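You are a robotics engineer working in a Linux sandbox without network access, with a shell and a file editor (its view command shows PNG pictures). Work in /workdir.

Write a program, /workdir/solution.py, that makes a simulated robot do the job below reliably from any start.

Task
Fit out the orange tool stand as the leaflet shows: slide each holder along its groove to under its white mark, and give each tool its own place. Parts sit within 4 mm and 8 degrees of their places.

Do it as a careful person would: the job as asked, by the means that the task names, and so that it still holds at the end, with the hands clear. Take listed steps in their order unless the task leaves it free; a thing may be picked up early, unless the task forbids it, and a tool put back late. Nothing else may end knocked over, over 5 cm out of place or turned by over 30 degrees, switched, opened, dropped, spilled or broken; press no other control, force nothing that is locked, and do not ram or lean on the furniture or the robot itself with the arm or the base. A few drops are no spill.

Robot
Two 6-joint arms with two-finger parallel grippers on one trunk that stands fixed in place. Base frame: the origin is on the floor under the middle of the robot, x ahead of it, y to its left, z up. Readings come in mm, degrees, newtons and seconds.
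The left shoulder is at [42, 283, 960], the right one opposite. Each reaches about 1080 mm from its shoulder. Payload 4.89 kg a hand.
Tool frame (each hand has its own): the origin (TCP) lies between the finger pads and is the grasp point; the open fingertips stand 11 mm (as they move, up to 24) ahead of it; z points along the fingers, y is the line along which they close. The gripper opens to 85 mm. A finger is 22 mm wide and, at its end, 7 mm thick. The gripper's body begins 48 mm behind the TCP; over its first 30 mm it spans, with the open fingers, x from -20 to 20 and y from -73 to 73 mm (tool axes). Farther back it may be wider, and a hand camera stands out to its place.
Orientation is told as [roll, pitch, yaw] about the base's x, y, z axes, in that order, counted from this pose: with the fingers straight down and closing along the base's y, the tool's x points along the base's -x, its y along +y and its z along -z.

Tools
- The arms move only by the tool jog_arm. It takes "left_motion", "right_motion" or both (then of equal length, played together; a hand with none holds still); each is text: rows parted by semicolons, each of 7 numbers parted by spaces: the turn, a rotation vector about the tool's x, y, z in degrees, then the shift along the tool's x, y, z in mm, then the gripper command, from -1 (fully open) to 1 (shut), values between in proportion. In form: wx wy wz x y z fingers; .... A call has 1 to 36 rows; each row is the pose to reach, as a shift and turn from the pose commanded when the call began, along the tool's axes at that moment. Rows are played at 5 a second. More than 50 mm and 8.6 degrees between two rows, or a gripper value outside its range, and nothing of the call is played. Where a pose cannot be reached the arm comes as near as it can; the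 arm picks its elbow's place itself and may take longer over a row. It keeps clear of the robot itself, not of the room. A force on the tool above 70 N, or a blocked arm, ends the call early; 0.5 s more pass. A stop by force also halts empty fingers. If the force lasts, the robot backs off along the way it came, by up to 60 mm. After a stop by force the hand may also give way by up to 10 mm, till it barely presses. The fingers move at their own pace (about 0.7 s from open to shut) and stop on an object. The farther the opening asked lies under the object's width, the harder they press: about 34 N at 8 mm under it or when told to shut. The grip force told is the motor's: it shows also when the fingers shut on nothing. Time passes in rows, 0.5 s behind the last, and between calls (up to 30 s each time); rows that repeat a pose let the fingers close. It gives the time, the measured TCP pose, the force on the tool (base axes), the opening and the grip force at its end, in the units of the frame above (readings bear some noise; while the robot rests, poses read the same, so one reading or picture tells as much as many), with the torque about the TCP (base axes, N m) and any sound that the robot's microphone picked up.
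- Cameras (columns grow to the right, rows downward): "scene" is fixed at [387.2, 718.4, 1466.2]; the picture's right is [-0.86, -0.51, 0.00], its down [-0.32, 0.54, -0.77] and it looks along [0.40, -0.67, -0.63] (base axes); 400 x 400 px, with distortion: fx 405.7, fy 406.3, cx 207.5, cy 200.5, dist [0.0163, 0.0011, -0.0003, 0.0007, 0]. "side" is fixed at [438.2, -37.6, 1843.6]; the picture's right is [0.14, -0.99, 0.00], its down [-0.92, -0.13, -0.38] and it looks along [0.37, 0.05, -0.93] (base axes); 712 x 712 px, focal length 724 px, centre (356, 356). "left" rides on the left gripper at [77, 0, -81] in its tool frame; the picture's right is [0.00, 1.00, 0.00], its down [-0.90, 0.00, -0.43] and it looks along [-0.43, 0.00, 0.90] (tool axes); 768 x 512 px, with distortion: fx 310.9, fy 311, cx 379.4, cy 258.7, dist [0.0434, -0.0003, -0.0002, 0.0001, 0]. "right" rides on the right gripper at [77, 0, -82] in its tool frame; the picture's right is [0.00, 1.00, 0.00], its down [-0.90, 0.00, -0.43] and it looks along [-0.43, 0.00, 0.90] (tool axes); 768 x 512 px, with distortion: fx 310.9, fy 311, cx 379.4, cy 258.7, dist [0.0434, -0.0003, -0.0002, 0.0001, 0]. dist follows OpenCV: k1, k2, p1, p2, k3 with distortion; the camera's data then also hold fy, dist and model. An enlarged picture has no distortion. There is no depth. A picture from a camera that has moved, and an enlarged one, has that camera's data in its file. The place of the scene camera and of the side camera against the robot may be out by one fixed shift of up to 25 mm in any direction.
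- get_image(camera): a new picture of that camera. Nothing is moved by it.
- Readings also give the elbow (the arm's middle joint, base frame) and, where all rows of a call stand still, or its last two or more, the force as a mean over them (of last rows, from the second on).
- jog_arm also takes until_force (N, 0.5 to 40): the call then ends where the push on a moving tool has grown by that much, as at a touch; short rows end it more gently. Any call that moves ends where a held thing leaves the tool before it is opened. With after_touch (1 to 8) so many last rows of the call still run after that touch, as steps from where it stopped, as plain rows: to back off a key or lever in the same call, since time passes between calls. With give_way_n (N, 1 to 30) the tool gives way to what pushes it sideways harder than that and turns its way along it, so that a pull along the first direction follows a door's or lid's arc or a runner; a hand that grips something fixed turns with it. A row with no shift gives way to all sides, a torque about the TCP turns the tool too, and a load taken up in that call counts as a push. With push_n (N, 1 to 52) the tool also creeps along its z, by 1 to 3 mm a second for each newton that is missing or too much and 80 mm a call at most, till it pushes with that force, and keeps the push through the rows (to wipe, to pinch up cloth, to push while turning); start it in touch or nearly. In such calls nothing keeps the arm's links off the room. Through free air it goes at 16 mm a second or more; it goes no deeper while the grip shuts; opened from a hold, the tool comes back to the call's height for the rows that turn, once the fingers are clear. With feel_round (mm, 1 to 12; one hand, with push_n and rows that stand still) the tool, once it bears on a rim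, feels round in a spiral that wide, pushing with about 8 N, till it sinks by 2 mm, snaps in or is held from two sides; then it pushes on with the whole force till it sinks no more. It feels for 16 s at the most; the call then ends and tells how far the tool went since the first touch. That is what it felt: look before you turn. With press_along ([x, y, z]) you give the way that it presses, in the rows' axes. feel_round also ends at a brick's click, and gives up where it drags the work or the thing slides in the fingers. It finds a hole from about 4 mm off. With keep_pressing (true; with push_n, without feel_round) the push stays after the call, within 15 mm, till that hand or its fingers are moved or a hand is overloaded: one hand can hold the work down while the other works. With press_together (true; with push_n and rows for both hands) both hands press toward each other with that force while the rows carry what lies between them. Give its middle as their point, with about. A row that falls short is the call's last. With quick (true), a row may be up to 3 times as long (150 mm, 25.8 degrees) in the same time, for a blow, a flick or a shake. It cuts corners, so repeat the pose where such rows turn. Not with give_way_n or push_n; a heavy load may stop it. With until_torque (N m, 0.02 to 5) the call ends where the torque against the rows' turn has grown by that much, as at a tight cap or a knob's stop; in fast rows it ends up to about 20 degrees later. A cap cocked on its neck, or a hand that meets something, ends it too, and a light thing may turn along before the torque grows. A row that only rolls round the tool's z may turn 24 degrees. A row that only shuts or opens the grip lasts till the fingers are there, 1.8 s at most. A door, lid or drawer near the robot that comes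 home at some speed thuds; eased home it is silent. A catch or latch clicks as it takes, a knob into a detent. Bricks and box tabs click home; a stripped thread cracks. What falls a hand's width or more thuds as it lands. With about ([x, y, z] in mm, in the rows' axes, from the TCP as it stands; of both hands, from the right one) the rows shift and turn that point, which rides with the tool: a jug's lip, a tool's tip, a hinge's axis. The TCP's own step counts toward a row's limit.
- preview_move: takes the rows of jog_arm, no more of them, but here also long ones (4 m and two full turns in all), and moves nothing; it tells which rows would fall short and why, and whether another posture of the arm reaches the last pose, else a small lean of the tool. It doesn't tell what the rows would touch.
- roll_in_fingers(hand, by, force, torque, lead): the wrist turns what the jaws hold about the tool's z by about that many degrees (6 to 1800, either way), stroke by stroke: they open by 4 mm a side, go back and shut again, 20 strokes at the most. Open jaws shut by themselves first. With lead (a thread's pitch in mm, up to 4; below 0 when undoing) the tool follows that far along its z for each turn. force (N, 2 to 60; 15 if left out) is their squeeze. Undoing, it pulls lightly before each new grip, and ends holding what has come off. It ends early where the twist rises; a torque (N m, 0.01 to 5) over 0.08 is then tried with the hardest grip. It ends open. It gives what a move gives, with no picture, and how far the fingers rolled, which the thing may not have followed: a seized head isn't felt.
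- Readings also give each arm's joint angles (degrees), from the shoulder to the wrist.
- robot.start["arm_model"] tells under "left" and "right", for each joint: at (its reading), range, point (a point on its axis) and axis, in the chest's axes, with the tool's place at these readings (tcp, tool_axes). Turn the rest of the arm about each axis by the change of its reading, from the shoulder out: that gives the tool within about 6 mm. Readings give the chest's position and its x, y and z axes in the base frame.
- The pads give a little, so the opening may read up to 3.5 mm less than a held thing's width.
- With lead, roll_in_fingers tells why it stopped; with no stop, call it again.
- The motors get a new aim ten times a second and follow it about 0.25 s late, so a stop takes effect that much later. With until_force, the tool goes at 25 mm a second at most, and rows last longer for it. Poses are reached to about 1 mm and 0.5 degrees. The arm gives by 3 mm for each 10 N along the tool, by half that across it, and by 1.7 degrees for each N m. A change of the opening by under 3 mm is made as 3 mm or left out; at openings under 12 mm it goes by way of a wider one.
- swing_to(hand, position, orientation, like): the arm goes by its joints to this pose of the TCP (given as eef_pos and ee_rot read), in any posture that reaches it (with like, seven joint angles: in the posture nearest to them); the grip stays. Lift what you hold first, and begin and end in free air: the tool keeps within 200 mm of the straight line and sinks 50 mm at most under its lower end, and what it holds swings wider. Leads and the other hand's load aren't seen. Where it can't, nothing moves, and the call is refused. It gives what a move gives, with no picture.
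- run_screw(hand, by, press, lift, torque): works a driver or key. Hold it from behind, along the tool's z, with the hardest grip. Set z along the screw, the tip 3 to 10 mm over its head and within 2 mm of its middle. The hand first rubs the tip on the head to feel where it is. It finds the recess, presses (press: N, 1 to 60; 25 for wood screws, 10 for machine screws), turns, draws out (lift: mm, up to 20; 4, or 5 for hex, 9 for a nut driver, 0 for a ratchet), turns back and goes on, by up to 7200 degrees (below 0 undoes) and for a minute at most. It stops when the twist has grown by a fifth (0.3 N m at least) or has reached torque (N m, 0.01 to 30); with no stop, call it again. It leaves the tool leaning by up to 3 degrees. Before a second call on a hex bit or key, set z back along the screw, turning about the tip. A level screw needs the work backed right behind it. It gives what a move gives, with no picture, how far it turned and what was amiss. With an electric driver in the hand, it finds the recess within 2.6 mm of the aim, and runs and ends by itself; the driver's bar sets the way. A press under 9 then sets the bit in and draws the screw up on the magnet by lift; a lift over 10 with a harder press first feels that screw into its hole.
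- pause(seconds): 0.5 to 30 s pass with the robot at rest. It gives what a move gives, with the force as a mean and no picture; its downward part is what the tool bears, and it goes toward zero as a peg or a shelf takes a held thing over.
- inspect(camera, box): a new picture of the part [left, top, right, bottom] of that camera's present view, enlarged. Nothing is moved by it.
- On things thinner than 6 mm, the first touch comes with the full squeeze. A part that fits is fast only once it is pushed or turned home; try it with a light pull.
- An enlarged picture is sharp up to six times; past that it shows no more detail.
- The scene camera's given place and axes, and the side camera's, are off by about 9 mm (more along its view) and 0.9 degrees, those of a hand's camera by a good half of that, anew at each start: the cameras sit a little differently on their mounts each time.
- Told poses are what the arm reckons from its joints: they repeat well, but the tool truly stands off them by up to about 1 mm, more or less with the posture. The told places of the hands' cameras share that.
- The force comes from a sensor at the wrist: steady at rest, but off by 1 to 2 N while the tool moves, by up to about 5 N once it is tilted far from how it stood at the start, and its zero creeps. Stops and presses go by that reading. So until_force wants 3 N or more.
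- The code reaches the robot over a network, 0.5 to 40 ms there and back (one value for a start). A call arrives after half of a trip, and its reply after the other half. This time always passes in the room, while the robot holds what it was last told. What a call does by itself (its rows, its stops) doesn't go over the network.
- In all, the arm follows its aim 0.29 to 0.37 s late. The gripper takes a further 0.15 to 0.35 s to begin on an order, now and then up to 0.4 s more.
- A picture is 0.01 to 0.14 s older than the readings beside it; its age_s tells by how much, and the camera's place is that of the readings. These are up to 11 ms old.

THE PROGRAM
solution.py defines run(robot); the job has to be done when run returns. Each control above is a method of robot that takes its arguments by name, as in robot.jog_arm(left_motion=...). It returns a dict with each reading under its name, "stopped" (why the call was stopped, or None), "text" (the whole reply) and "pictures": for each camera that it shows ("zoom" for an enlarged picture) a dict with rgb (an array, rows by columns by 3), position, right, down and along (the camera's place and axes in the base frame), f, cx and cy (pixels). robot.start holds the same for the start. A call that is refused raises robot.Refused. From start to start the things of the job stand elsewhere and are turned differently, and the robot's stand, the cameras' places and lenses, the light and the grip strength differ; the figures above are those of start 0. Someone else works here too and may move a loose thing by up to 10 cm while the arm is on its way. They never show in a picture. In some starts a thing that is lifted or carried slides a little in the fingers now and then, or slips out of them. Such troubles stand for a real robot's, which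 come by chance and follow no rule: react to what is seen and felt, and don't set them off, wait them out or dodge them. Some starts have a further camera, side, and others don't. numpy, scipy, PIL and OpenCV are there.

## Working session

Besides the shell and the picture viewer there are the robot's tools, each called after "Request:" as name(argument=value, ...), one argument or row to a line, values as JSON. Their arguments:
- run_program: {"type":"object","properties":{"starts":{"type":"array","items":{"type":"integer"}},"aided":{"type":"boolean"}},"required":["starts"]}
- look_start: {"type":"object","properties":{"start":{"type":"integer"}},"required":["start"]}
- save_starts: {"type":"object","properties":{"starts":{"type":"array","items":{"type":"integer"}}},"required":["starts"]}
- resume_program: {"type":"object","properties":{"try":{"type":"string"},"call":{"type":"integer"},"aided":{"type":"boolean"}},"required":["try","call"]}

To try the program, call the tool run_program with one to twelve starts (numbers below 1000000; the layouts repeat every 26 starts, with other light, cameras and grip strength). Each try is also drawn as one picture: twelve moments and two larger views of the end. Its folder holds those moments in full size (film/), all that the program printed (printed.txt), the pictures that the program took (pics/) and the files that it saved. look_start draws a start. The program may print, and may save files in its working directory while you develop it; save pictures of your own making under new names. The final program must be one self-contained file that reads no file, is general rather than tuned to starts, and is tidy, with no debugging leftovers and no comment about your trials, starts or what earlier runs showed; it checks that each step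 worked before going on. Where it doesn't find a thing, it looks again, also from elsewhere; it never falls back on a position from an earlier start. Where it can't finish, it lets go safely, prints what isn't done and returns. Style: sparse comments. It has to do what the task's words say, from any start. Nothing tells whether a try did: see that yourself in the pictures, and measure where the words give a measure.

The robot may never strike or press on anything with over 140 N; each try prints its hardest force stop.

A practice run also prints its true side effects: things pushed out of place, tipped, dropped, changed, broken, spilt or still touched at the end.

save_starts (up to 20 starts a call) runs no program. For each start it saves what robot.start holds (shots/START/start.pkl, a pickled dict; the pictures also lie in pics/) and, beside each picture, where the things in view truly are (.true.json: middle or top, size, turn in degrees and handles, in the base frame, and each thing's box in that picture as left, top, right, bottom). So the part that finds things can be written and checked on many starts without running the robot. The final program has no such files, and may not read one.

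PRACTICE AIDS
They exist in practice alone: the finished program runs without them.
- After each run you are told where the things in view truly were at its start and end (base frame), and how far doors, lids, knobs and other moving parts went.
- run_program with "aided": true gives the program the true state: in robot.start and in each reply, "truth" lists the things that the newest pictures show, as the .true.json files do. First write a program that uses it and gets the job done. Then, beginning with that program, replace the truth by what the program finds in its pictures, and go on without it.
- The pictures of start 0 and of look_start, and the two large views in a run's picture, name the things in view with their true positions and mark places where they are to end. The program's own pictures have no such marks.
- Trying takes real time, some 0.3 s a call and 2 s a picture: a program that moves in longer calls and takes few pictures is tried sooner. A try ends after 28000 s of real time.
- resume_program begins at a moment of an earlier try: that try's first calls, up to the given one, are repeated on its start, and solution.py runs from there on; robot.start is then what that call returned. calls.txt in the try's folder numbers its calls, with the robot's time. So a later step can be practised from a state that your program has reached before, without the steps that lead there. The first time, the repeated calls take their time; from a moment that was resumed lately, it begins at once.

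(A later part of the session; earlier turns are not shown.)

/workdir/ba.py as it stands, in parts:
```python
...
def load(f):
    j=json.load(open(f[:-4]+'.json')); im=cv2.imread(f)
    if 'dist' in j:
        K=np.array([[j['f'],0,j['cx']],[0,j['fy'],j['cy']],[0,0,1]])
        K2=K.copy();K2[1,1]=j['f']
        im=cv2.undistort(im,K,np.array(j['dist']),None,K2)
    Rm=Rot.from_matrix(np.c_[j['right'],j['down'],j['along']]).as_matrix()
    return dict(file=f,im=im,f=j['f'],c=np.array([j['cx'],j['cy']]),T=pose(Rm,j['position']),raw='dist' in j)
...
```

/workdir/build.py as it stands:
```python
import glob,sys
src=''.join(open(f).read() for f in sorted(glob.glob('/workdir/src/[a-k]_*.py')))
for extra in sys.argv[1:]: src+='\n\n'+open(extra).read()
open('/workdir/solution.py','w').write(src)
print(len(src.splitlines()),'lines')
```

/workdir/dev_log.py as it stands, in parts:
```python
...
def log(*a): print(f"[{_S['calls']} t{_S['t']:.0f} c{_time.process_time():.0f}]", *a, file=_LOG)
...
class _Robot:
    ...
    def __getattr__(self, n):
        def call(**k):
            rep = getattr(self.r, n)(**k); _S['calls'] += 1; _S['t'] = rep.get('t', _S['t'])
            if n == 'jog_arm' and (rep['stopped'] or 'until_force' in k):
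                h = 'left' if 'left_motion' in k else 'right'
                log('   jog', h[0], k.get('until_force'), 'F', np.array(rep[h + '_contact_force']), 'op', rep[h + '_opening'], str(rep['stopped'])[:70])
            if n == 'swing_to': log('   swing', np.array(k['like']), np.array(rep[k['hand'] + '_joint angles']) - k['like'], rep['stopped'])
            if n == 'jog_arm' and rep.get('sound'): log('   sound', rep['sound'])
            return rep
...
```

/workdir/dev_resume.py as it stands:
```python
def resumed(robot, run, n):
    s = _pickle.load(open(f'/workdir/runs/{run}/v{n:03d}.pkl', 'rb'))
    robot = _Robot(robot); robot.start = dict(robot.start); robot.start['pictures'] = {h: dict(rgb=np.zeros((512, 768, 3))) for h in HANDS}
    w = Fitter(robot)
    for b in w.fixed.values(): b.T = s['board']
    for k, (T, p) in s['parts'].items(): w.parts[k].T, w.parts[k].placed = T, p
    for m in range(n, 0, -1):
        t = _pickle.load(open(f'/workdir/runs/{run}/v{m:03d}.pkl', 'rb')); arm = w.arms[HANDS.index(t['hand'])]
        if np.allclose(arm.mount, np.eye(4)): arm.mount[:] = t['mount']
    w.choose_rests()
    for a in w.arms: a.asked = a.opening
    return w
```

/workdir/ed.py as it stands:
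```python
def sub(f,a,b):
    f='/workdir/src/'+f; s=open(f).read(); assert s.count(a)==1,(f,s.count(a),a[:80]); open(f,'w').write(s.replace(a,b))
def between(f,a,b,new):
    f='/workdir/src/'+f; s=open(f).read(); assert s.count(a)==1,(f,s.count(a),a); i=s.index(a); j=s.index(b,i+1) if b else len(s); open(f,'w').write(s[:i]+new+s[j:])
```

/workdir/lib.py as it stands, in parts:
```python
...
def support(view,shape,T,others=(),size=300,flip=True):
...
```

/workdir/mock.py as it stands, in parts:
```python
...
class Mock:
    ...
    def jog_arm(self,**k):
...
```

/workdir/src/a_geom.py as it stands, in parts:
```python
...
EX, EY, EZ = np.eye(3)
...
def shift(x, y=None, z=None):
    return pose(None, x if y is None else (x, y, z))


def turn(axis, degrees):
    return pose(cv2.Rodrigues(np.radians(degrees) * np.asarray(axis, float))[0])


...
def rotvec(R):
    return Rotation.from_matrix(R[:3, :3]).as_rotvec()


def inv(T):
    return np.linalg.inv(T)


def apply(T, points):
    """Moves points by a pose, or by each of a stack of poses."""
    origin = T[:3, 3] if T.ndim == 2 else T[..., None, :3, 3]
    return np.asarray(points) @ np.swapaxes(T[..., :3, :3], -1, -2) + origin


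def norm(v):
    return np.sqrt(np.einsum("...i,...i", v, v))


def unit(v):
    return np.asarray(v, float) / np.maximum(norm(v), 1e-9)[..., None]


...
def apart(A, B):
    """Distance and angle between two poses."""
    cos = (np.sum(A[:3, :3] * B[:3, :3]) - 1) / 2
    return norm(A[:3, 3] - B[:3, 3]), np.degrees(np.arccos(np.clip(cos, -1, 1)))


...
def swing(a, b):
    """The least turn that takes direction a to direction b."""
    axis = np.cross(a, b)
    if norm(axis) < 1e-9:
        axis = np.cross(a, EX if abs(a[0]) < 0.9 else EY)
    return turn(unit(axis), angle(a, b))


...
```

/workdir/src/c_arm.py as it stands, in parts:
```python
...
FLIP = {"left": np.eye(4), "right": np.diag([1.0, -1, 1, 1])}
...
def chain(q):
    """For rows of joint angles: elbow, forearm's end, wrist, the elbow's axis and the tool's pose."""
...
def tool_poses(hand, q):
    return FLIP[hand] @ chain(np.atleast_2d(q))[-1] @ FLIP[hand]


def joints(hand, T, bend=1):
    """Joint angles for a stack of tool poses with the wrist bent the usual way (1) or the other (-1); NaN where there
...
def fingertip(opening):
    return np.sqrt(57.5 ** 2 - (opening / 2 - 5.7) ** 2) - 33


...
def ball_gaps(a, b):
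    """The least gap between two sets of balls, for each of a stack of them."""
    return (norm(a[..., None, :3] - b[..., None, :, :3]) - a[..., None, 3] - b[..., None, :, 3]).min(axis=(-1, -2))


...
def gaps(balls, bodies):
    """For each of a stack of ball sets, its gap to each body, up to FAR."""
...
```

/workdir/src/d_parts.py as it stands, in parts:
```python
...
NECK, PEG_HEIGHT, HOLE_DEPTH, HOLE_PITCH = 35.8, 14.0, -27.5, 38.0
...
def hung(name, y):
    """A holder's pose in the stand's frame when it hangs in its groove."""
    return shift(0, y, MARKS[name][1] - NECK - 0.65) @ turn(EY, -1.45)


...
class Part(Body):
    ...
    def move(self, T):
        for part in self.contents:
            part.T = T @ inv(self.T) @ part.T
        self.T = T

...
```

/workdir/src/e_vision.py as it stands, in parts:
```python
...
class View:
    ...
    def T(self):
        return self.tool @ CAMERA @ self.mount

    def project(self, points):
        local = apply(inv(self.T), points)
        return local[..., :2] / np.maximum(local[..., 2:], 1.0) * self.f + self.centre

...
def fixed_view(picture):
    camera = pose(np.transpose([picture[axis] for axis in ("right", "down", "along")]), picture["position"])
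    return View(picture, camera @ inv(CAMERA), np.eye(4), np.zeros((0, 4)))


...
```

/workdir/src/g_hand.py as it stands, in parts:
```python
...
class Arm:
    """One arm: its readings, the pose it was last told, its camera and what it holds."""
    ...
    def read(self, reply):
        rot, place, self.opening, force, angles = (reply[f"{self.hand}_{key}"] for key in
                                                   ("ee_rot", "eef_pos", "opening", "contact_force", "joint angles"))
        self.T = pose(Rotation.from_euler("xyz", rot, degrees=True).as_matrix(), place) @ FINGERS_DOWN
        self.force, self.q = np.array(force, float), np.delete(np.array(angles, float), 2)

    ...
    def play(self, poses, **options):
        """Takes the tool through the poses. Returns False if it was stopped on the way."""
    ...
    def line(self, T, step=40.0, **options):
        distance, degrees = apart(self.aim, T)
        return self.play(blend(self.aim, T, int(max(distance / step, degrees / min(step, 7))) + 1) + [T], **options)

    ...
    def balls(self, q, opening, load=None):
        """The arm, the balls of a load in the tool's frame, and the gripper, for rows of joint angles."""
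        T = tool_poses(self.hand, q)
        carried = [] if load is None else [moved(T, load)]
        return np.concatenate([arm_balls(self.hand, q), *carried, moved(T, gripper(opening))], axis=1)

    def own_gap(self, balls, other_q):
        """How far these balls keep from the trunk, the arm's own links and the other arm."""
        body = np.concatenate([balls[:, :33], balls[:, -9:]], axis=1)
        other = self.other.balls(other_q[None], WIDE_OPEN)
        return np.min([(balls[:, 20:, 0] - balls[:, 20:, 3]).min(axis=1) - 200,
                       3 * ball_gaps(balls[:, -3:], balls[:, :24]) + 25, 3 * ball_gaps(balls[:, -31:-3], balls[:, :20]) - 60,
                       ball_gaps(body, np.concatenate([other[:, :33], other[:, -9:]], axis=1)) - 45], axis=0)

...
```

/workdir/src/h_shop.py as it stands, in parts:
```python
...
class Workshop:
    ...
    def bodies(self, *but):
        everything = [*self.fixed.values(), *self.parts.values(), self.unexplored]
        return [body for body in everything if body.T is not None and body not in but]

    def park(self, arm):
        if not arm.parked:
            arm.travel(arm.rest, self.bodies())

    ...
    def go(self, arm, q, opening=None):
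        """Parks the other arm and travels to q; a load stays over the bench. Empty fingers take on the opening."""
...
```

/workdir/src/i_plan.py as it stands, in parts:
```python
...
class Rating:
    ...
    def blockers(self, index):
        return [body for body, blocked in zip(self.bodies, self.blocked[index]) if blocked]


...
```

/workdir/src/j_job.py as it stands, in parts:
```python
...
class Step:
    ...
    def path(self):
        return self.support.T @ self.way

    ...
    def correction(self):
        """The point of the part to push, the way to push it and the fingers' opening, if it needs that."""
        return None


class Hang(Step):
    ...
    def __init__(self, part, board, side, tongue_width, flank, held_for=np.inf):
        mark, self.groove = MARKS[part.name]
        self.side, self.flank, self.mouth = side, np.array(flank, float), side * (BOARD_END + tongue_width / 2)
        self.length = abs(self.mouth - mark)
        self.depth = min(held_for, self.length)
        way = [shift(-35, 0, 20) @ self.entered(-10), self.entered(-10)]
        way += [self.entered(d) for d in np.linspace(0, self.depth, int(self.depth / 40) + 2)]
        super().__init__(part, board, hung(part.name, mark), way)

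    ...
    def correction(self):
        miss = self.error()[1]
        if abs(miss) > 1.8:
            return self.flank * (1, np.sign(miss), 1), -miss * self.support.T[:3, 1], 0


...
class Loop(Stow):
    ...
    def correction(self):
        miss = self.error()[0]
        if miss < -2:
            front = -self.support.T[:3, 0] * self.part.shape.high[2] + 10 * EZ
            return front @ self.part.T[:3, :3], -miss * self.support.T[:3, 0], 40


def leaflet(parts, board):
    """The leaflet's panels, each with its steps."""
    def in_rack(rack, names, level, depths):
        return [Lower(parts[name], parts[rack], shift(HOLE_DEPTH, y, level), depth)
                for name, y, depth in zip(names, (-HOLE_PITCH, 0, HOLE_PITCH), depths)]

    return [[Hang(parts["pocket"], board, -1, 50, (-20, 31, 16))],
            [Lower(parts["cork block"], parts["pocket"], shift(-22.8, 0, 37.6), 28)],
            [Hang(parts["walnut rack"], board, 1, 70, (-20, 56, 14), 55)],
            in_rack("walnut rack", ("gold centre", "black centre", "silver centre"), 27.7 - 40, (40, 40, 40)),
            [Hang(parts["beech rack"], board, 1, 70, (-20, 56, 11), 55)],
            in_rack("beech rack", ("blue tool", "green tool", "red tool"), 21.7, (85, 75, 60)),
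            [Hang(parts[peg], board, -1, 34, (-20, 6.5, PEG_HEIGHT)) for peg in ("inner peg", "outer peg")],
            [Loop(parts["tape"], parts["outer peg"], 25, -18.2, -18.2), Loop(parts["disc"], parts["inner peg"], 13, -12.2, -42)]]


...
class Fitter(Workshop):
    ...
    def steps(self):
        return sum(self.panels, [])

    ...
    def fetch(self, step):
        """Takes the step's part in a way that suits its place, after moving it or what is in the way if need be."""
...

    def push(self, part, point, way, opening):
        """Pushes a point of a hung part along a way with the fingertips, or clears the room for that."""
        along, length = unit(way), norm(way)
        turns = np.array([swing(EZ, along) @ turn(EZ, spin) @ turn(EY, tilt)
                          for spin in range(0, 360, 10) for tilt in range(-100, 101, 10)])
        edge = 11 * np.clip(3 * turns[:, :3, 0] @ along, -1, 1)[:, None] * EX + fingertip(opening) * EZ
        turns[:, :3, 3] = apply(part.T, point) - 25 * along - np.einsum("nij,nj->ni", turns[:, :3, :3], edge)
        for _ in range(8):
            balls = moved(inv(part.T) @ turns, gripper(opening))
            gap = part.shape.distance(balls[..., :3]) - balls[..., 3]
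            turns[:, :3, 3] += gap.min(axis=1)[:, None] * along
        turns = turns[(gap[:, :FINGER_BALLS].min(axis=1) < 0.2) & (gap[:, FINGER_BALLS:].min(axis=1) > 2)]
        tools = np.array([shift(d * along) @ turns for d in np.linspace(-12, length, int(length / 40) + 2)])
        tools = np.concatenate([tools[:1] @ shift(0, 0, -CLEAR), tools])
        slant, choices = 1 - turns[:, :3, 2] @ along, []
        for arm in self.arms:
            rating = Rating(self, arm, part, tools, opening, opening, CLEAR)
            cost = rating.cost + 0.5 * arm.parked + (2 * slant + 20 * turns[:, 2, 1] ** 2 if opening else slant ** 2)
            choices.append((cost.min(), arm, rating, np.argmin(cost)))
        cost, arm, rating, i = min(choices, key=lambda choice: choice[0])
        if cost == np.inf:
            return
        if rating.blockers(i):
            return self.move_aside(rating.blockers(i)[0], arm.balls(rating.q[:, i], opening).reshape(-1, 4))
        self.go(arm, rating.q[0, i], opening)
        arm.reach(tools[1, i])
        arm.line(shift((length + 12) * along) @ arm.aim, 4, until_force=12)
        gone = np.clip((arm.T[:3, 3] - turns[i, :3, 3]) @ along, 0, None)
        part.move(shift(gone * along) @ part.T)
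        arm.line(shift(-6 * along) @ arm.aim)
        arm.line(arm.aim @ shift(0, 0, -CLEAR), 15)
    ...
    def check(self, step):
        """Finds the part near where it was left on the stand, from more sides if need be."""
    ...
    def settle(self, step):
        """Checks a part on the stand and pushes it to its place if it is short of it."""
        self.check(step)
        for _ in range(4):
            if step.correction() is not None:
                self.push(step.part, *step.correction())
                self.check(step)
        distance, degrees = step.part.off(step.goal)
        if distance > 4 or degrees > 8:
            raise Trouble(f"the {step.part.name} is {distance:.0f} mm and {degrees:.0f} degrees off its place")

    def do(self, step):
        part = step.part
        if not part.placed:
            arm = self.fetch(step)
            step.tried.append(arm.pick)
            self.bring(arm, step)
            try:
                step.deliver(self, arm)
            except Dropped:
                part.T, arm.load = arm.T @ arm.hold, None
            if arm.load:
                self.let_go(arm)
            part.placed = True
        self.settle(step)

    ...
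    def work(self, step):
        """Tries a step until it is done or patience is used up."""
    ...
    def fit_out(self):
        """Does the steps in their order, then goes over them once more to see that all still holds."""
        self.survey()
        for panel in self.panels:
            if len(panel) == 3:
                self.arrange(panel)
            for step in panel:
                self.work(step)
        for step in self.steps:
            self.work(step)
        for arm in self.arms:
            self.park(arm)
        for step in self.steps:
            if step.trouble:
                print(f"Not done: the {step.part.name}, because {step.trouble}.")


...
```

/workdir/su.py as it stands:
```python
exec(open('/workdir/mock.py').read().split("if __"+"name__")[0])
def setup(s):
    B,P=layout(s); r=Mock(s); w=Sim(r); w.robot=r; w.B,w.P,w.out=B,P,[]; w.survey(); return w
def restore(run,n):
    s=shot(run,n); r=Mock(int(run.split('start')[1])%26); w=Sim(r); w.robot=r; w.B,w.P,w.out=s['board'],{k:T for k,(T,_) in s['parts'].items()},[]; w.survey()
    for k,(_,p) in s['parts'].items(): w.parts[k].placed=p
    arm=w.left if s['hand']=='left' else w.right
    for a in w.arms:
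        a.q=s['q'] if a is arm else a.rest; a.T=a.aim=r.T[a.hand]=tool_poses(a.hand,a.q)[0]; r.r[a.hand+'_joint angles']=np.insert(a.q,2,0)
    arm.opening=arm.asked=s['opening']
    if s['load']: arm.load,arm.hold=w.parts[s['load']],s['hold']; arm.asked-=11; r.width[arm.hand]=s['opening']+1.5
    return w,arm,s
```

```bash
cd /workdir && cat > /tmp/e.py <<'E'
import sys; sys.path.insert(0,'/workdir')
from ed import *
sub('j_job.py','''        """The point of the part to push, the way to push it and the fingers' opening, if it needs that."""''','''        """Points at which to push the part, the way to push it and the fingers' opening, if it needs that."""''')
sub('j_job.py','''            return self.flank * (1, np.sign(miss), 1), -miss * self.support.T[:3, 1], 0
''','''            return [(x, self.flank[0] * np.sign(miss), self.flank[1]) for x in (-20, -38)], -miss * self.support.T[:3, 1], 0
''')
sub('j_job.py','self.side, self.flank, self.mouth = side, np.array(flank, float), side','self.side, self.flank, self.mouth = side, flank, side')
sub('j_job.py','(-20, 31, 16)','(31, 16)'); sub('j_job.py','(-20, 56, 14)','(56, 14)'); sub('j_job.py','(-20, 56, 11)','(56, 11)'); sub('j_job.py','(-20, 6.5, PEG_HEIGHT)','(6.5, PEG_HEIGHT)')
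sub('j_job.py','return front @ self.part.T[:3, :3], -miss','return [front @ self.part.T[:3, :3]], -miss')
sub('j_job.py','''    def push(self, part, point, way, opening):
        """Pushes a point of a hung part along a way with the fingertips, or clears the room for that."""
        along, length = unit(way), norm(way)
        turns = np.array([swing(EZ, along) @ turn(EZ, spin) @ turn(EY, tilt)
                          for spin in range(0, 360, 10) for tilt in range(-100, 101, 10)])
        edge = 11 * np.clip(3 * turns[:, :3, 0] @ along, -1, 1)[:, None] * EX + fingertip(opening) * EZ
        turns[:, :3, 3] = apply(part.T, point) - 25''','''    def push(self, part, points, way, opening):
        """Pushes a hung part along a way with the fingertips, at the first point they get at, or clears the room for that."""
        along, length = unit(way), norm(way)
        turns = np.array([swing(EZ, along) @ turn(EZ, spin) @ turn(EY, tilt)
                          for spin in range(0, 360, 10) for tilt in range(-100, 101, 10)])
        edge = 11 * np.clip(3 * turns[:, :3, 0] @ along, -1, 1)[:, None] * EX + fingertip(opening) * EZ
        turns[:, :3, 3] = apply(part.T, points[0]) - 25''')
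sub('j_job.py','''        if cost == np.inf:
            return
        if rating.blockers(i):''','''        if cost == np.inf:
            return points[1:] and self.push(part, points[1:], way, opening)
        if rating.blockers(i):''')
sub('j_job.py','''        """Checks a part on the stand and pushes it to its place if it is short of it."""
        self.check(step)
''','''        """Checks a part on the stand and pushes it to its place if it is short of it. Tools that rattle in a rack
        make it wander, so a filled rack is steadied by a touch first."""
        self.check(step)
        if step.part.contents and "rack" in step.part.name and step.correction() is not None:
            self.push(step.part, [(step.part.shape.low[0], 0, step.flank[1])], 0.5 * self.board.T[:3, 0], 0)
            self.check(step)
''')
sub('j_job.py','''        if not part.placed:
            arm = self.fetch(step)''','''        if not part.placed:
            if step.trouble and isinstance(step, Stow):
                self.settle(self.step_of[step.support])
            arm = self.fetch(step)''')
sub('j_job.py','''        for step in self.steps:
            self.work(step)
        for arm''','''        for step in self.steps + [step for step in self.steps[::-1] if "rack" in step.part.name and step.part.placed]:
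            self.work(step)
        for arm''')
E
python3 /tmp/e.py
cat > dev_x.py <<'E'
def run(robot):
    w = resumed(robot, '025_start9', 83)
    for n in 'walnut rack', 'silver centre', 'beech rack', 'walnut rack': w.work(w.step_of[w.parts[n]])
    for a in w.arms: w.park(a)
    log('end')
E
python3 build.py dev_log.py dev_resume.py dev_x.py
```

```text
2267 lines
```

Request:
resume_program(
  try="025_start9",
  call=414,
)

```text
start 9: the program ran to its end; ended at 1039 s after 67 calls; force stops 0; side effects: none; picture: runs/027_start9/film.png
truly, at the start (base frame, mm): beech tool rack middle [756.0, 267.0, 766.0], turned 78.0 degrees; walnut centre rack middle [690.0, 393.0, 766.0], turned 166.0 degrees; slatwall peg middle [799.0, -20.0, 763.0], turned -109.0 degrees; slatwall peg middle [763.0, -128.0, 763.0], turned -113.0 degrees; black slatwall pocket middle [653.0, -225.0, 766.0], turned 163.0 degrees; red bradawl middle [713.0, 51.0, 751.0], turned -90.0 degrees; green scriber middle [703.0, 154.0, 751.0], turned -84.0 degrees; blue file middle [702.0, 99.0, 751.0], turned -91.0 degrees; silver cone centre middle [954.0, 86.0, 780.0], turned -6.0 degrees; black cup centre middle [689.0, 267.0, 779.0], turned -77.0 degrees; gold ring centre middle [953.0, 407.0, 777.0], turned 65.0 degrees; small sanding disc middle [783.0, -365.0, 795.0], turned -90.0 degrees; yellow tape roll middle [665.0, -360.0, 752.0], turned -43.0 degrees; small cork block middle [850.0, -296.0, 754.0], turned 28.0 degrees
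truly, at the end (base frame, mm): beech tool rack middle [859.0, 160.0, 933.0], turned -90.0 degrees; walnut centre rack middle [859.0, 33.0, 855.0], turned -90.0 degrees; slatwall peg middle [850.0, -178.0, 933.0], turned -90.0 degrees; slatwall peg middle [850.0, -74.0, 933.0], turned -90.0 degrees; black slatwall pocket middle [859.0, -125.0, 777.0], turned -90.0 degrees; red bradawl middle [849.0, 199.0, 936.0], turned 89.0 degrees; green scriber middle [850.0, 162.0, 929.0], turned 90.0 degrees; blue file middle [849.0, 123.0, 924.0], turned 99.0 degrees; silver cone centre middle [849.0, 70.0, 857.0], turned -141.0 degrees; black cup centre middle [850.0, 33.0, 857.0], turned -170.0 degrees; gold ring centre middle [849.0, -6.0, 855.0], turned -58.0 degrees; small sanding disc middle [867.0, -74.0, 916.0], turned -97.0 degrees; yellow tape roll middle [858.0, -178.0, 903.0], turned 88.0 degrees; small cork block middle [858.0, -125.0, 789.0], turned -90.0 degrees
```

```bash
cd /workdir; grep -v "board\|look" runs/027_start9/log.txt | cut -c1-200
```

```text
[0 t0 c1] DO walnut rack
[1 t0 c1]   holder walnut rack 16.0 14 0.54 best 0.86/146
[1 t0 c1]  check walnut rack [-0.   16.05 -0.  ] [16.05  0.  ] 0.48/166
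[1 t0 c1]  push walnut rack [0.5 0.  0. ]
[4 t912 c2]    jog r None F [-2.4  0.  -0.2] op 0.0 stopped in row 2 (right hand): the arm was blocked; the commanded pose
[5 t913 c2]    jog r 12 F [-1.9  0.2 -0.2] op 0.0 None
[7 t916 c2]   pushed [0. 0. 0.]
[9 t918 c3]   holder walnut rack 29.6 14 0.52 best 0.70/170
[9 t918 c3]  check walnut rack [-0.   29.64 -0.  ] [29.64  0.  ] 0.48/169
[9 t918 c3]  push walnut rack [  0.03 -29.64  -0.  ]
[9 t918 c3]  push walnut rack [  0.03 -29.64  -0.  ]
[13 t929 c4]    jog r 12 F [-1.8  1.1 -0.5] op 0.0 None
[15 t932 c4]   pushed [  0.03 -29.99  -0.  ]
[15 t932 c4]   pushed [  0.03 -29.99  -0.  ]
[17 t933 c4]   holder walnut rack -6.4 1 0.79 best 0.79/103
[17 t933 c4]  check walnut rack [-0.   -6.45 -0.  ] [6.45 0.  ] 0.79/103
[17 t933 c4]  push walnut rack [-0.01  6.45  0.  ]
[21 t940 c4]    jog r 12 F [-2.5 -1.2 -0.2] op 0.0 None
[23 t942 c4]   pushed [-0.01  6.54  0.  ]
[25 t946 c5]   holder walnut rack 1.0 1 0.87 best 0.87/140
[25 t946 c5]  check walnut rack [-0.    1.03 -0.  ] [1.03 0.  ] 0.87/140
[25 t946 c5] DO silver centre
[26 t946 c5]   holder walnut rack 1.6 1 0.86 best 0.86/141
[26 t946 c5]  check silver centre [0.77 0.73 0.27] [1.1  0.37] 0.61/53
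[26 t946 c5] DO beech rack
[28 t949 c5]   holder beech rack 2.9 1 0.77 best 0.77/132
[28 t949 c5]  check beech rack [-0.    2.92 -0.  ] [2.92 0.  ] 0.77/132
[28 t949 c5]  push beech rack [0.5 0.  0. ]
[33 t960 c6]    jog r 12 F [-5.2 -0.2  0.6] op 0.0 None
[35 t963 c6]   pushed [0. 0. 0.]
[37 t965 c6]   holder beech rack 3.4 1 0.79 best 0.79/182
[37 t965 c6]  check beech rack [-0.    3.36 -0.  ] [3.36 0.  ] 0.79/182
[37 t965 c6]  push beech rack [ 0.   -3.36 -0.  ]
[42 t981 c7]    jog l 12 F [-2.8  5.2  0.4] op 0.0 None
[44 t984 c7]   pushed [ 0.   -2.75 -0.  ]
[46 t988 c8]   holder beech rack 1.1 1 0.83 best 0.83/131
[46 t988 c8]  check beech rack [-0.   1.1 -0. ] [1.1 0. ] 0.83/131
[46 t988 c8] DO walnut rack
[47 t988 c8]   holder walnut rack -20.2 14 0.51 best 0.74/153
[47 t988 c8]  check walnut rack [ -0.   -20.17  -0.  ] [20.17  0.  ] 0.38/127
[47 t988 c8]  push walnut rack [0.5 0.  0. ]
[49 t995 c9]    jog l None F [-1.7  1.1  0.5] op 0.0 stopped in row 2 (left hand): the arm was blocked; the commanded pose 
[50 t997 c9]    jog l 12 F [-1.7  0.6 -0.4] op 0.0 None
[52 t999 c9]   pushed [0. 0. 0.]
[54 t1001 c9]   holder walnut rack -19.8 1 0.73 best 0.73/173
[54 t1001 c9]  check walnut rack [ -0.  -19.8  -0. ] [19.8  0. ] 0.73/173
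[54 t1001 c9]  push walnut rack [-0.02 19.8   0.  ]
[54 t1001 c10]  push walnut rack [-0.02 19.8   0.  ]
[56 t1009 c11]    swing [ 37.86  62.43   0.    62.28 105.14 -16.   -64.05] [ 0.04 -0.13  0.    0.02 -0.54  0.   -0.45] None
[60 t1019 c11]    jog l 12 F [-1.  -3.5  0.1] op 0.0 None
[62 t1022 c11]   pushed [-0.02 17.92  0.  ]
[62 t1022 c11]   pushed [-0.02 17.92  0.  ]
[64 t1029 c11]    swing [  29.67   48.18    0.     78.02  117.22   16.   -102.27] [-0.07  0.02  0.    0.38  0.88 -0.3   0.47] None
[66 t1033 c11]   holder walnut rack -1.8 1 0.86 best 0.86/153
[66 t1033 c11]  check walnut rack [-0.   -1.76 -0.  ] [1.76 0.  ] 0.86/153
[67 t1039 c11] end
```

```bash
cd /workdir && cat > t35.py <<'E'
exec(open('/workdir/su.py').read())
w,arm,s=restore('027_start9',1); rack=w.parts['walnut rack']; rack.move(w.board.T@hung('walnut rack',51))
o=Arm.reach
def reach(a,T):
    q=np.array([a.q,joints(a.hand,T,np.sign(a.q[4]))[0]]); print(a.hand,q,T[:3,2],T[:3,0],T[:3,3])
    b=a.balls(q,0); G=gaps(b,w.bodies()); print({x.name:G[:,i].round() for i,x in enumerate(w.bodies()) if G[:,i].min()<30}, a.own_gap(b,a.other.q))
    print('low', (b[0,:33,2]-b[0,:33,3]).round()); print(ball_gaps(b[:,-3:],b[:,:24]),ball_gaps(b[:,-31:-3],b[:,:20]),ball_gaps(b[:,29:33],b[:,:20]))
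    o(a,T)
Arm.reach=reach
Fitter.push(w,rack,[(rack.shape.low[0],0,14)],0.5*w.board.T[:3,0],0)
E
python3 t35.py; grep -h "blocked" runs/*/log.txt | cut -c1-120 | head -20; ls runs/027_start9 runs/027_start9/film; grep -c . runs/027_start9/printed.txt
```

```text
right [[ 27.64  64.87  84.3  226.18 101.72  54.38]
 [ 27.05  67.83  77.79 222.66 101.15  54.24]] [ 0.94  0.26 -0.22] [-0.34  0.72 -0.6 ] [794.02  52.77 841.02]
{'bench': array([22., 13.]), 'walnut rack': array([30., 12.]), 'black centre': array([30., 23.])} [206.28 208.26]
low [ 896.  926.  956.  986. 1016. 1046. 1076. 1078. 1078. 1095. 1062. 1028.  994.  961.  927.  894.  860.  826.  793.  759.  760.  760.  760.  760.  760.  738.  778.  818.  857.  863.  857.  850.  843.]
[95.36 95.58] [88.76 89.42] [54.27 55.96]
[4 t912 c2]    jog r None F [-2.4  0.  -0.2] op 0.0 stopped in row 2 (right hand): the arm was blocked; the commanded po
[49 t995 c9]    jog l None F [-1.7  1.1  0.5] op 0.0 stopped in row 2 (left hand): the arm was blocked; the commanded po
runs/027_start9:
calls.txt
film
film.png
log.txt
pics
printed.txt
solution.py
v001.pkl
v002.pkl
v003.pkl
v004.pkl
v005.pkl
v006.pkl
v007.pkl
v008.pkl
v009.pkl
v010.pkl
v011.pkl

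runs/027_start9/film:
00_899s.png
01_899s.png
02_946s.png
03_946s.png
04_946s.png
05_946s.png
06_997s.png
07_997s.png
08_997s.png
09_997s.png
10_1039s.png
11_1039s.png
0
```

View /workdir/runs/027_start9/film.png

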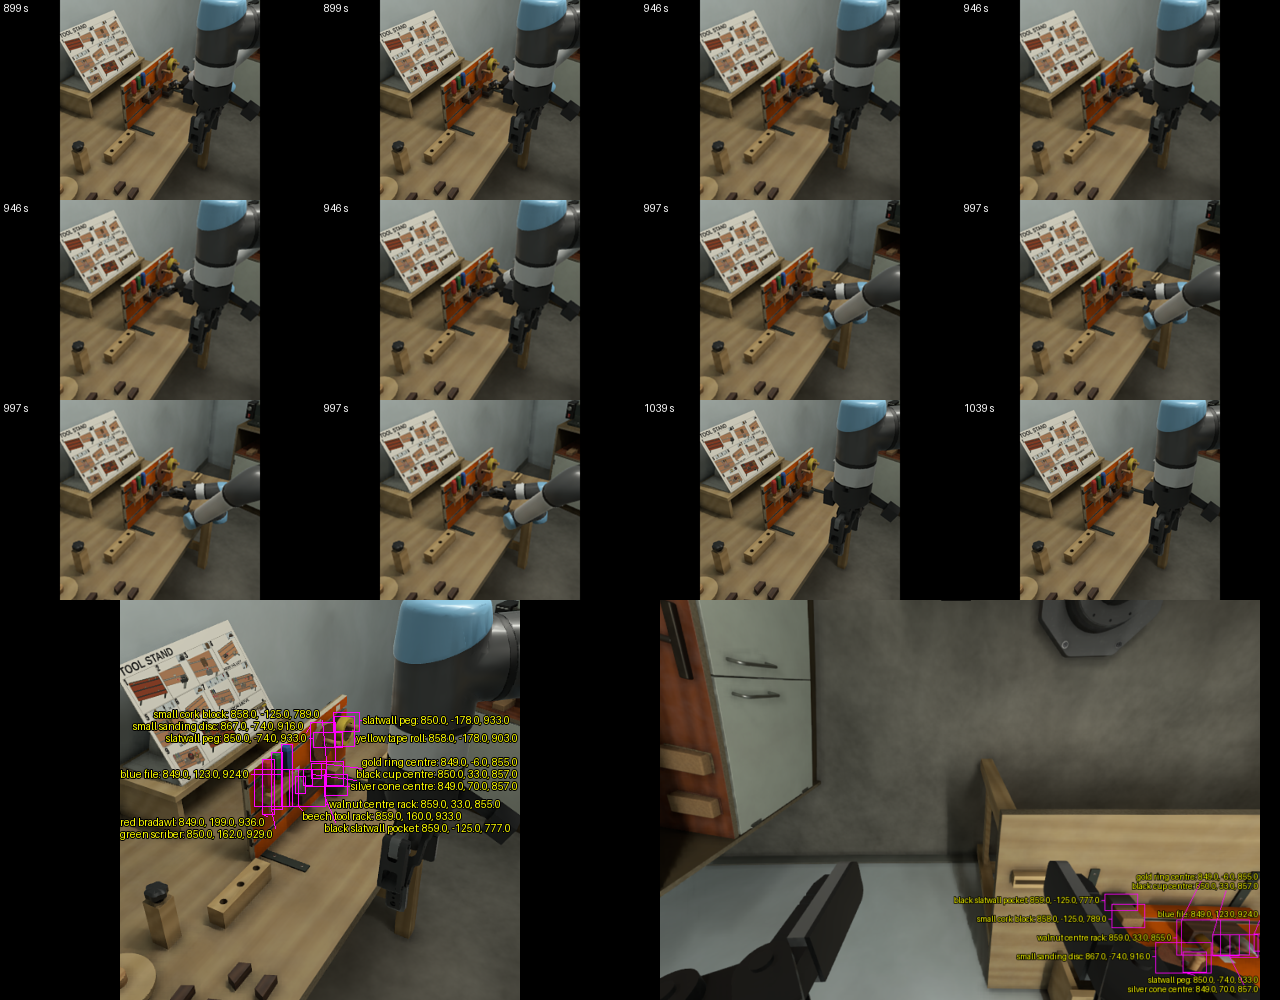

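```bash
cd /workdir && ls runs/027_start9/pics | head -40; python3 -c "
import cv2
a=cv2.imread('runs/027_start9/film/06_997s.png'); print(a.shape)"; cat > t35.py <<'E'
exec(open('/workdir/su.py').read())
import pickle
w,arm,s=restore('027_start9',8); rack=w.parts['walnut rack']; rack.move(w.board.T@hung('walnut rack',14.8))
o=Arm.reach; Q=[]
def reach(a,T):
    q=np.array([a.q,joints(a.hand,T,np.sign(a.q[4]))[0]]); print(a.hand,q,T[:3,2],T[:3,0],T[:3,3]); Q.append((a,q))
    b=a.balls(q,0); G=gaps(b,w.bodies()); print({x.name:G[:,i].round() for i,x in enumerate(w.bodies()) if G[:,i].min()<30}, a.own_gap(b,a.other.q))
    print(b[1,18:33].round())
    o(a,T)
Arm.reach=reach
Fitter.push(w,rack,[(rack.shape.low[0],0,14)],0.5*w.board.T[:3,0],0)
pic=pickle.load(open('shots/9/start.pkl','rb'))['pictures']['scene']; v=fixed_view(pic)
im=cv2.imread('runs/027_start9/film/06_997s.png')[:400,:400]; S=3; im=cv2.resize(im,None,fx=S,fy=S,interpolation=cv2.INTER_CUBIC)
a,q=Q[0]
for b in a.balls(q,0)[1][12:33]:
    p=v.project(b[:3]); z=apply(inv(v.T),b[:3])[2]; cv2.circle(im,tuple((p*S).astype(int).tolist()),int(S*b[3]*v.f/z),(0,255,0),1)
P=v.project(apply(w.board.T,[(-282,500,0),(-282,-451,0),(411,-451,0)])); cv2.polylines(im,[np.int32(P*S)],False,(0,0,255),1)
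P=v.project(apply(w.board.T,[(0,230,4),(0,-230,4),(0,-230,240),(0,230,240)])); cv2.polylines(im,[np.int32(P*S)],True,(255,0,0),1)
cv2.imwrite('/tmp/m.png',im[200:1000,300:])
E
python3 t35.py
```

```text
461_zoom.json
461_zoom.png
469_zoom.json
469_zoom.png
477_zoom.json
477_zoom.png
486_zoom.json
486_zoom.png
487_zoom.json
487_zoom.png
489_zoom.json
489_zoom.png
498_zoom.json
498_zoom.png
507_zoom.json
507_zoom.png
508_zoom.json
508_zoom.png
516_zoom.json
516_zoom.png
528_zoom.json
528_zoom.png
(400, 640, 3)
left [[ 33.44  67.7   75.66 214.36 137.47 -37.46]
 [ 31.45  70.01  71.29 212.98 135.58 -38.39]] [ 0.94  0.26 -0.22] [-0.34  0.72 -0.6 ] [794.05  16.57 841.01]
{'bench': array([24., 15.]), 'walnut rack': array([30., 12.]), 'black centre': array([30., 23.])} [27.15 37.55]
[[585.  91. 830.  45.]
 [606.  78. 799.  45.]
 [617.  96. 799.  44.]
 [598.  64. 799.  44.]
 [578.  33. 799.  44.]
 [559.   1. 799.  44.]
 [540. -31. 799.  44.]
 [534. -27. 778.  44.]
 [545. -34. 817.  44.]
 [556. -40. 856.  44.]
 [567. -47. 894.  44.]
 [546. -53. 899.  43.]
 [574. -45. 893.  43.]
 [602. -37. 886.  43.]
 [631. -29. 879.  43.]]
```

View /tmp/m.png

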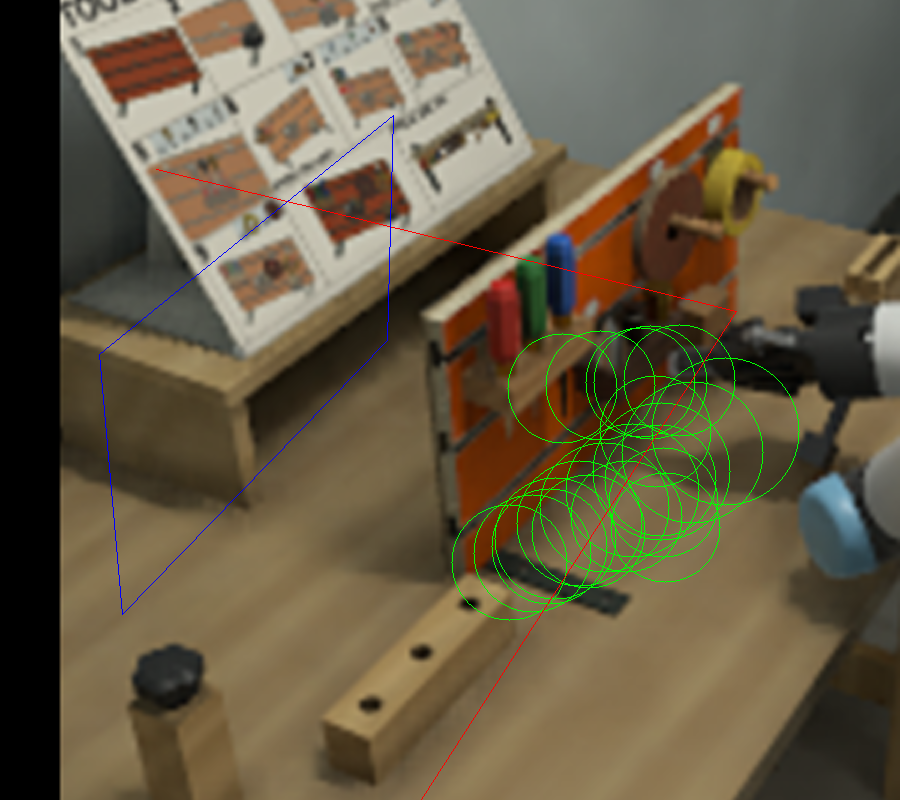

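```bash
cd /workdir && sed -i 's/\[:400,:400\]; S=3/[:400,120:520]; S=4/; s/im\[200:1000,300:\]/im[500:1300,700:]/' t35.py && python3 t35.py >/dev/null
```

```text
(no output)
```

View /tmp/m.png

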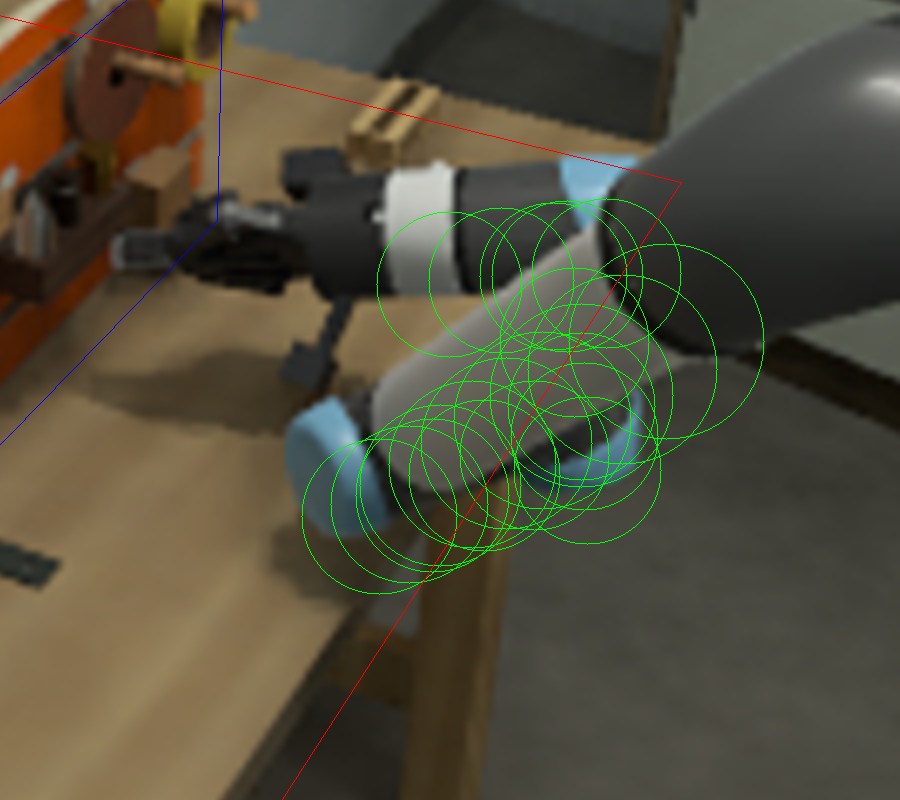

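```bash
cd /workdir && sed -i "s/str(rep\['stopped'\])\[:70\])/str(rep['stopped'])[:70], np.array(rep[h + '_joint angles']) if 'blocked' in str(rep['stopped']) else '')/" dev_log.py && cat > dev_x.py <<'E'
def run(robot):
    w = resumed(robot, '025_start9', 83); arm = w.right; r = arm.robot
    def show(tag, T):
        rep = r.pause(seconds=0.5); arm.read(rep); b = arm.balls(arm.q[None], 0)
        log(tag, arm.q, arm.T[:3, 3] - T[:3, 3], apart(arm.T, T)[1], arm.force, 'gap', gaps(b, [w.fixed['bench']]), 'elbow', np.array(rep['right_elbow']))
    q0 = np.array([27.64, 64.87, 84.3, 226.18, 101.72, 54.38]); T0 = tool_poses('right', q0)[0]
    w.go(arm, q0, 0); show('start', T0)
    log(r.preview_move(right_motion='0 0 0 0 0 16 1;0 0 0 0 0 32 1')['text'])
    for d in range(4, 33, 4):
        T = T0 @ shift(0, 0, d); ok = arm.play([T, T]); show(f'{d} {ok}', T)
        if not ok: break
    arm.line(T0); show('back', T0)
    rep = r.jog_arm(right_motion='0 0 0 0 0 32 1;0 0 0 0 0 32 1'); log(rep['text'])
    log('end')
E
python3 build.py dev_log.py dev_resume.py dev_x.py
```

```text
2276 lines
```

Request:
resume_program(
  try="025_start9",
  call=414,
)

```text
start 9: the program ran to its end; ended at 918 s after 11 calls; force stops 0; side effects: ts cone does not stay where it was left; ts ring does not stay where it was left; picture: runs/028_start9/film.png
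truly, at the start (base frame, mm): beech tool rack middle [756.0, 267.0, 766.0], turned 78.0 degrees; walnut centre rack middle [690.0, 393.0, 766.0], turned 166.0 degrees; slatwall peg middle [799.0, -20.0, 763.0], turned -109.0 degrees; slatwall peg middle [763.0, -128.0, 763.0], turned -113.0 degrees; black slatwall pocket middle [653.0, -225.0, 766.0], turned 163.0 degrees; red bradawl middle [713.0, 51.0, 751.0], turned -90.0 degrees; green scriber middle [703.0, 154.0, 751.0], turned -84.0 degrees; blue file middle [702.0, 99.0, 751.0], turned -91.0 degrees; silver cone centre middle [954.0, 86.0, 780.0], turned -6.0 degrees; black cup centre middle [689.0, 267.0, 779.0], turned -77.0 degrees; gold ring centre middle [953.0, 407.0, 777.0], turned 65.0 degrees; small sanding disc middle [783.0, -365.0, 795.0], turned -90.0 degrees; yellow tape roll middle [665.0, -360.0, 752.0], turned -43.0 degrees; small cork block middle [850.0, -296.0, 754.0], turned 28.0 degrees
truly, at the end (base frame, mm): beech tool rack middle [859.0, 162.0, 933.0], turned -90.0 degrees; walnut centre rack middle [859.0, 53.0, 855.0], turned -90.0 degrees; slatwall peg middle [850.0, -178.0, 933.0], turned -90.0 degrees; slatwall peg middle [850.0, -74.0, 933.0], turned -90.0 degrees; black slatwall pocket middle [859.0, -125.0, 777.0], turned -90.0 degrees; red bradawl middle [848.0, 200.0, 936.0], turned 89.0 degrees; green scriber middle [850.0, 163.0, 929.0], turned 89.0 degrees; blue file middle [850.0, 125.0, 924.0], turned 99.0 degrees; silver cone centre middle [850.0, 92.0, 858.0], turned 176.0 degrees; black cup centre middle [850.0, 52.0, 858.0], turned -172.0 degrees; gold ring centre middle [850.0, 15.0, 855.0], turned 62.0 degrees; small sanding disc middle [866.0, -74.0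, 916.0], turned -97.0 degrees; yellow tape roll middle [858.0, -178.0, 903.0], turned 88.0 degrees; small cork block middle [858.0, -125.0, 789.0], turned -90.0 degrees; leaflet middle [1187.0, 0.0, 1003.0], turned -90.0 degrees
```

```bash
cd /workdir; cat runs/028_start9/log.txt | cut -c1-300
```

```text
[3 t910 c1] start [ 27.6  64.8  84.3 226.3 101.6  54. ] [-0.23 -0.4   1.34] 0.3778658531009777 [-1.1  0.7 -0.5] gap [[22.28]] elbow [ 398.1 -236.  1141. ]
[4 t910 c1] every row is in reach
[6 t912 c1] 4 True [ 27.7  65.1  83.4 225.6 102.   54.2] [-0.79  0.25  3.22] 0.3749337656048623 [-2.2  0.2  0.5] gap [[21.9]] elbow [ 398.  -235.  1138.9]
[7 t913 c1]    jog r None F [-2.3 -0.2 -0.3] op 0.0 stopped in row 2 (right hand): the arm was blocked (forearm on somethi [ 27.7  65.1   0.   83.2 225.2 102.   54.2]
[8 t914 c1] 8 False [ 27.7  65.1  83.2 225.4 101.9  54.2] [-2.54  0.9   4.6 ] 0.333357502698478 [-2.3  0.4 -0.6] gap [[22.5]] elbow [ 398.  -235.  1138.9]
[10 t916 c1] back [ 27.6  64.9  84.1 226.3 101.7  54.6] [0.57 0.5  2.64] 0.47940161040873025 [-1.7  0.4 -0.4] gap [[21.83]] elbow [ 398.1 -235.2 1141. ]
[11 t918 c1]    jog r None F [-1.3  1.3 -0.1] op 0.0 stopped in row 2 (right hand): the arm was blocked (forearm on somethi [ 27.8  63.5   0.   84.7 225.2 101.9  54.7]
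[11 t918 c1] t: 917.8
left_eef_pos: [401.4, 561.7, 1169.7]
left_ee_rot: [-0.2, -0.2, -0.1]
left_contact_force: [-0.5, 0.9, -0.3]
left_ft_torque: [-0.12, -0.05, -0.02]
left_opening: 85.3
left_gripper_force: 0.0
left_joint angles: [-43.9, -19.8, 0.0, 102.2, 82.4, 89.8, -44.0]
left_elbow: [-39.0, 314.9, 1360.0]
right_eef_pos: [764.1, 46.3, 861.2]
right_ee_rot: [74.1, -37.0, -64.7]
right_contact_force: [-1.3, 1.3, -0.1]
right_ft_torque: [0.08, -0.07, -0.28]
right_opening: 0.0
right_gripper_force: 28.9
right_joint angles: [27.8, 63.5, 0.0, 84.7, 225.2, 101.9, 54.7]
right_elbow: [392.9, -237.0, 1149.8]
right joints allow a turn about the tool's z of: [120.0, -230.0]
the right forearm leant on something, up to 76 N
chest position: [-0.1, -0.2, 959.9]
chest axes: [[1.0, 0.0, 0.0001], [0.0, 1.0, 0.0], [-0.0001, 0.0, 1.0]]
hardest press of base, trunk or arm so far: 65 N
stops so far: 2
stopped in row 2 (right hand): the arm was blocked (forearm on something outside); the commanded pose is now the measured one
[11 t918 c1] end
```

```bash
cd /workdir && cat > dev_x.py <<'E'
def run(robot):
    w = resumed(robot, '025_start9', 83); arm = w.right; r = arm.robot; rng = np.random.default_rng(0); bench = w.fixed['bench']
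    def posture(R, z, a, q1s, tz=None):
        out, up = R, z - 960; q3 = np.arccos((out ** 2 + up ** 2 - 425 ** 2 - 392 ** 2) / (2 * 425 * 392))
        q2 = np.degrees(np.arctan2(out, up) - np.arctan2(392 * np.sin(q3), 425 + 392 * np.cos(q3))); q3 = np.degrees(q3); n = 3000
        q = np.c_[rng.uniform(*q1s, n), np.full(n, q2), np.full(n, q3), np.full(n, (q2 + q3 - a + 60) % 360 - 60), rng.uniform(*(tz or (30, 135)), n), rng.uniform(-160, 160, n)]
        b = arm.balls(q, 0)
        g = np.minimum(np.minimum(gaps(b, w.bodies(bench)).min(axis=1), arm.own_gap(b, arm.other.q)), gaps(b[:, 33:], [bench])[:, 0] - 8)
        return q[np.argmax(g - 0.01 * np.abs(q[:, 5]))], g.max()
    def probe(tag, q, g, d, steps=36):
        log('PROBE', tag, q, g)
        if g < 15: return
        try: w.go(arm, q, 0)
        except Trouble as e: log(e); return
        T0 = arm.aim
        for k in range(1, steps):
            T = shift(2 * k * np.array(d)) @ T0; back = inv(arm.aim) @ T; row = ' '.join(f'{v:.3f}' for v in (*np.degrees(rotvec(back)), *back[:3, 3], 1))
            rep = r.jog_arm(right_motion=row); arm.read(rep); arm.aim = T
            hit = [l for l in rep['text'].split('\n') if 'leant' in l or 'stopped' in l]
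            if hit or apart(arm.T, T)[0] > 3 or norm(arm.force) > 9:
                el, end, wrist, v, _ = chain(arm.q[None]); F = np.diag(FLIP['right'])[:3]
                log('  HIT', k, hit, 'lag', arm.T[:3, 3] - T[:3, 3], arm.force, 'q', arm.q, 'end', end[0] * F, 'wrist', wrist[0] * F, 'gap', gaps(arm.balls(arm.q[None], 0), [bench])); break
        arm.aim = arm.T; arm.line(T0)
    probe('end 700', *posture(700, 825, -90, (15, 35)), (0, 0, -1))
    probe('end 770', *posture(770, 825, -90, (15, 35)), (0, 0, -1))
    probe('end 640', *posture(640, 825, -90, (5, 20)), (0, 0, -1))
    probe('end 680 w back', *posture(680, 825, -150, (10, 30)), (0, 0, -1))
    probe('wrist down', *posture(680, 920, 90, (10, 30)), (0, 0, -1))
    probe('wrist down, tool up', *posture(660, 900, 140, (10, 30), (70, 110)), (0, 0, -1))
    probe('mid', *posture(455, 690, 180, (5, 12)), (1, 0, 0), 50)
    log('end')
E
python3 build.py dev_log.py dev_resume.py dev_x.py
```

```text
2293 lines
```

Request:
resume_program(
  try="025_start9",
  call=414,
)

```text
start 9: the program ran to its end; ended at 1022 s after 106 calls; force stops 0; side effects: ts cone does not stay where it was left; ts block does not stay where it was left; ts ring does not stay where it was left; picture: runs/029_start9/film.png
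truly, at the start (base frame, mm): beech tool rack middle [756.0, 267.0, 766.0], turned 78.0 degrees; walnut centre rack middle [690.0, 393.0, 766.0], turned 166.0 degrees; slatwall peg middle [799.0, -20.0, 763.0], turned -109.0 degrees; slatwall peg middle [763.0, -128.0, 763.0], turned -113.0 degrees; black slatwall pocket middle [653.0, -225.0, 766.0], turned 163.0 degrees; red bradawl middle [713.0, 51.0, 751.0], turned -90.0 degrees; green scriber middle [703.0, 154.0, 751.0], turned -84.0 degrees; blue file middle [702.0, 99.0, 751.0], turned -91.0 degrees; silver cone centre middle [954.0, 86.0, 780.0], turned -6.0 degrees; black cup centre middle [689.0, 267.0, 779.0], turned -77.0 degrees; gold ring centre middle [953.0, 407.0, 777.0], turned 65.0 degrees; small sanding disc middle [783.0, -365.0, 795.0], turned -90.0 degrees; yellow tape roll middle [665.0, -360.0, 752.0], turned -43.0 degrees; small cork block middle [850.0, -296.0, 754.0], turned 28.0 degrees
truly, at the end (base frame, mm): beech tool rack middle [859.0, 176.0, 933.0], turned -90.0 degrees; walnut centre rack middle [859.0, 78.0, 855.0], turned -90.0 degrees; slatwall peg middle [850.0, -178.0, 933.0], turned -90.0 degrees; slatwall peg middle [850.0, -74.0, 933.0], turned -90.0 degrees; black slatwall pocket middle [859.0, -125.0, 777.0], turned -90.0 degrees; red bradawl middle [848.0, 215.0, 936.0], turned 89.0 degrees; green scriber middle [849.0, 177.0, 929.0], turned 89.0 degrees; blue file middle [849.0, 139.0, 924.0], turned 119.0 degrees; silver cone centre middle [849.0, 116.0, 857.0], turned -152.0 degrees; black cup centre middle [849.0, 77.0, 858.0], turned 153.0 degrees; gold ring centre middle [850.0, 39.0, 856.0], turned -153.0 degrees; small sanding disc middle [866.0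, -74.0, 916.0], turned -97.0 degrees; yellow tape roll middle [858.0, -178.0, 903.0], turned 88.0 degrees; small cork block middle [858.0, -125.0, 789.0], turned -90.0 degrees
```

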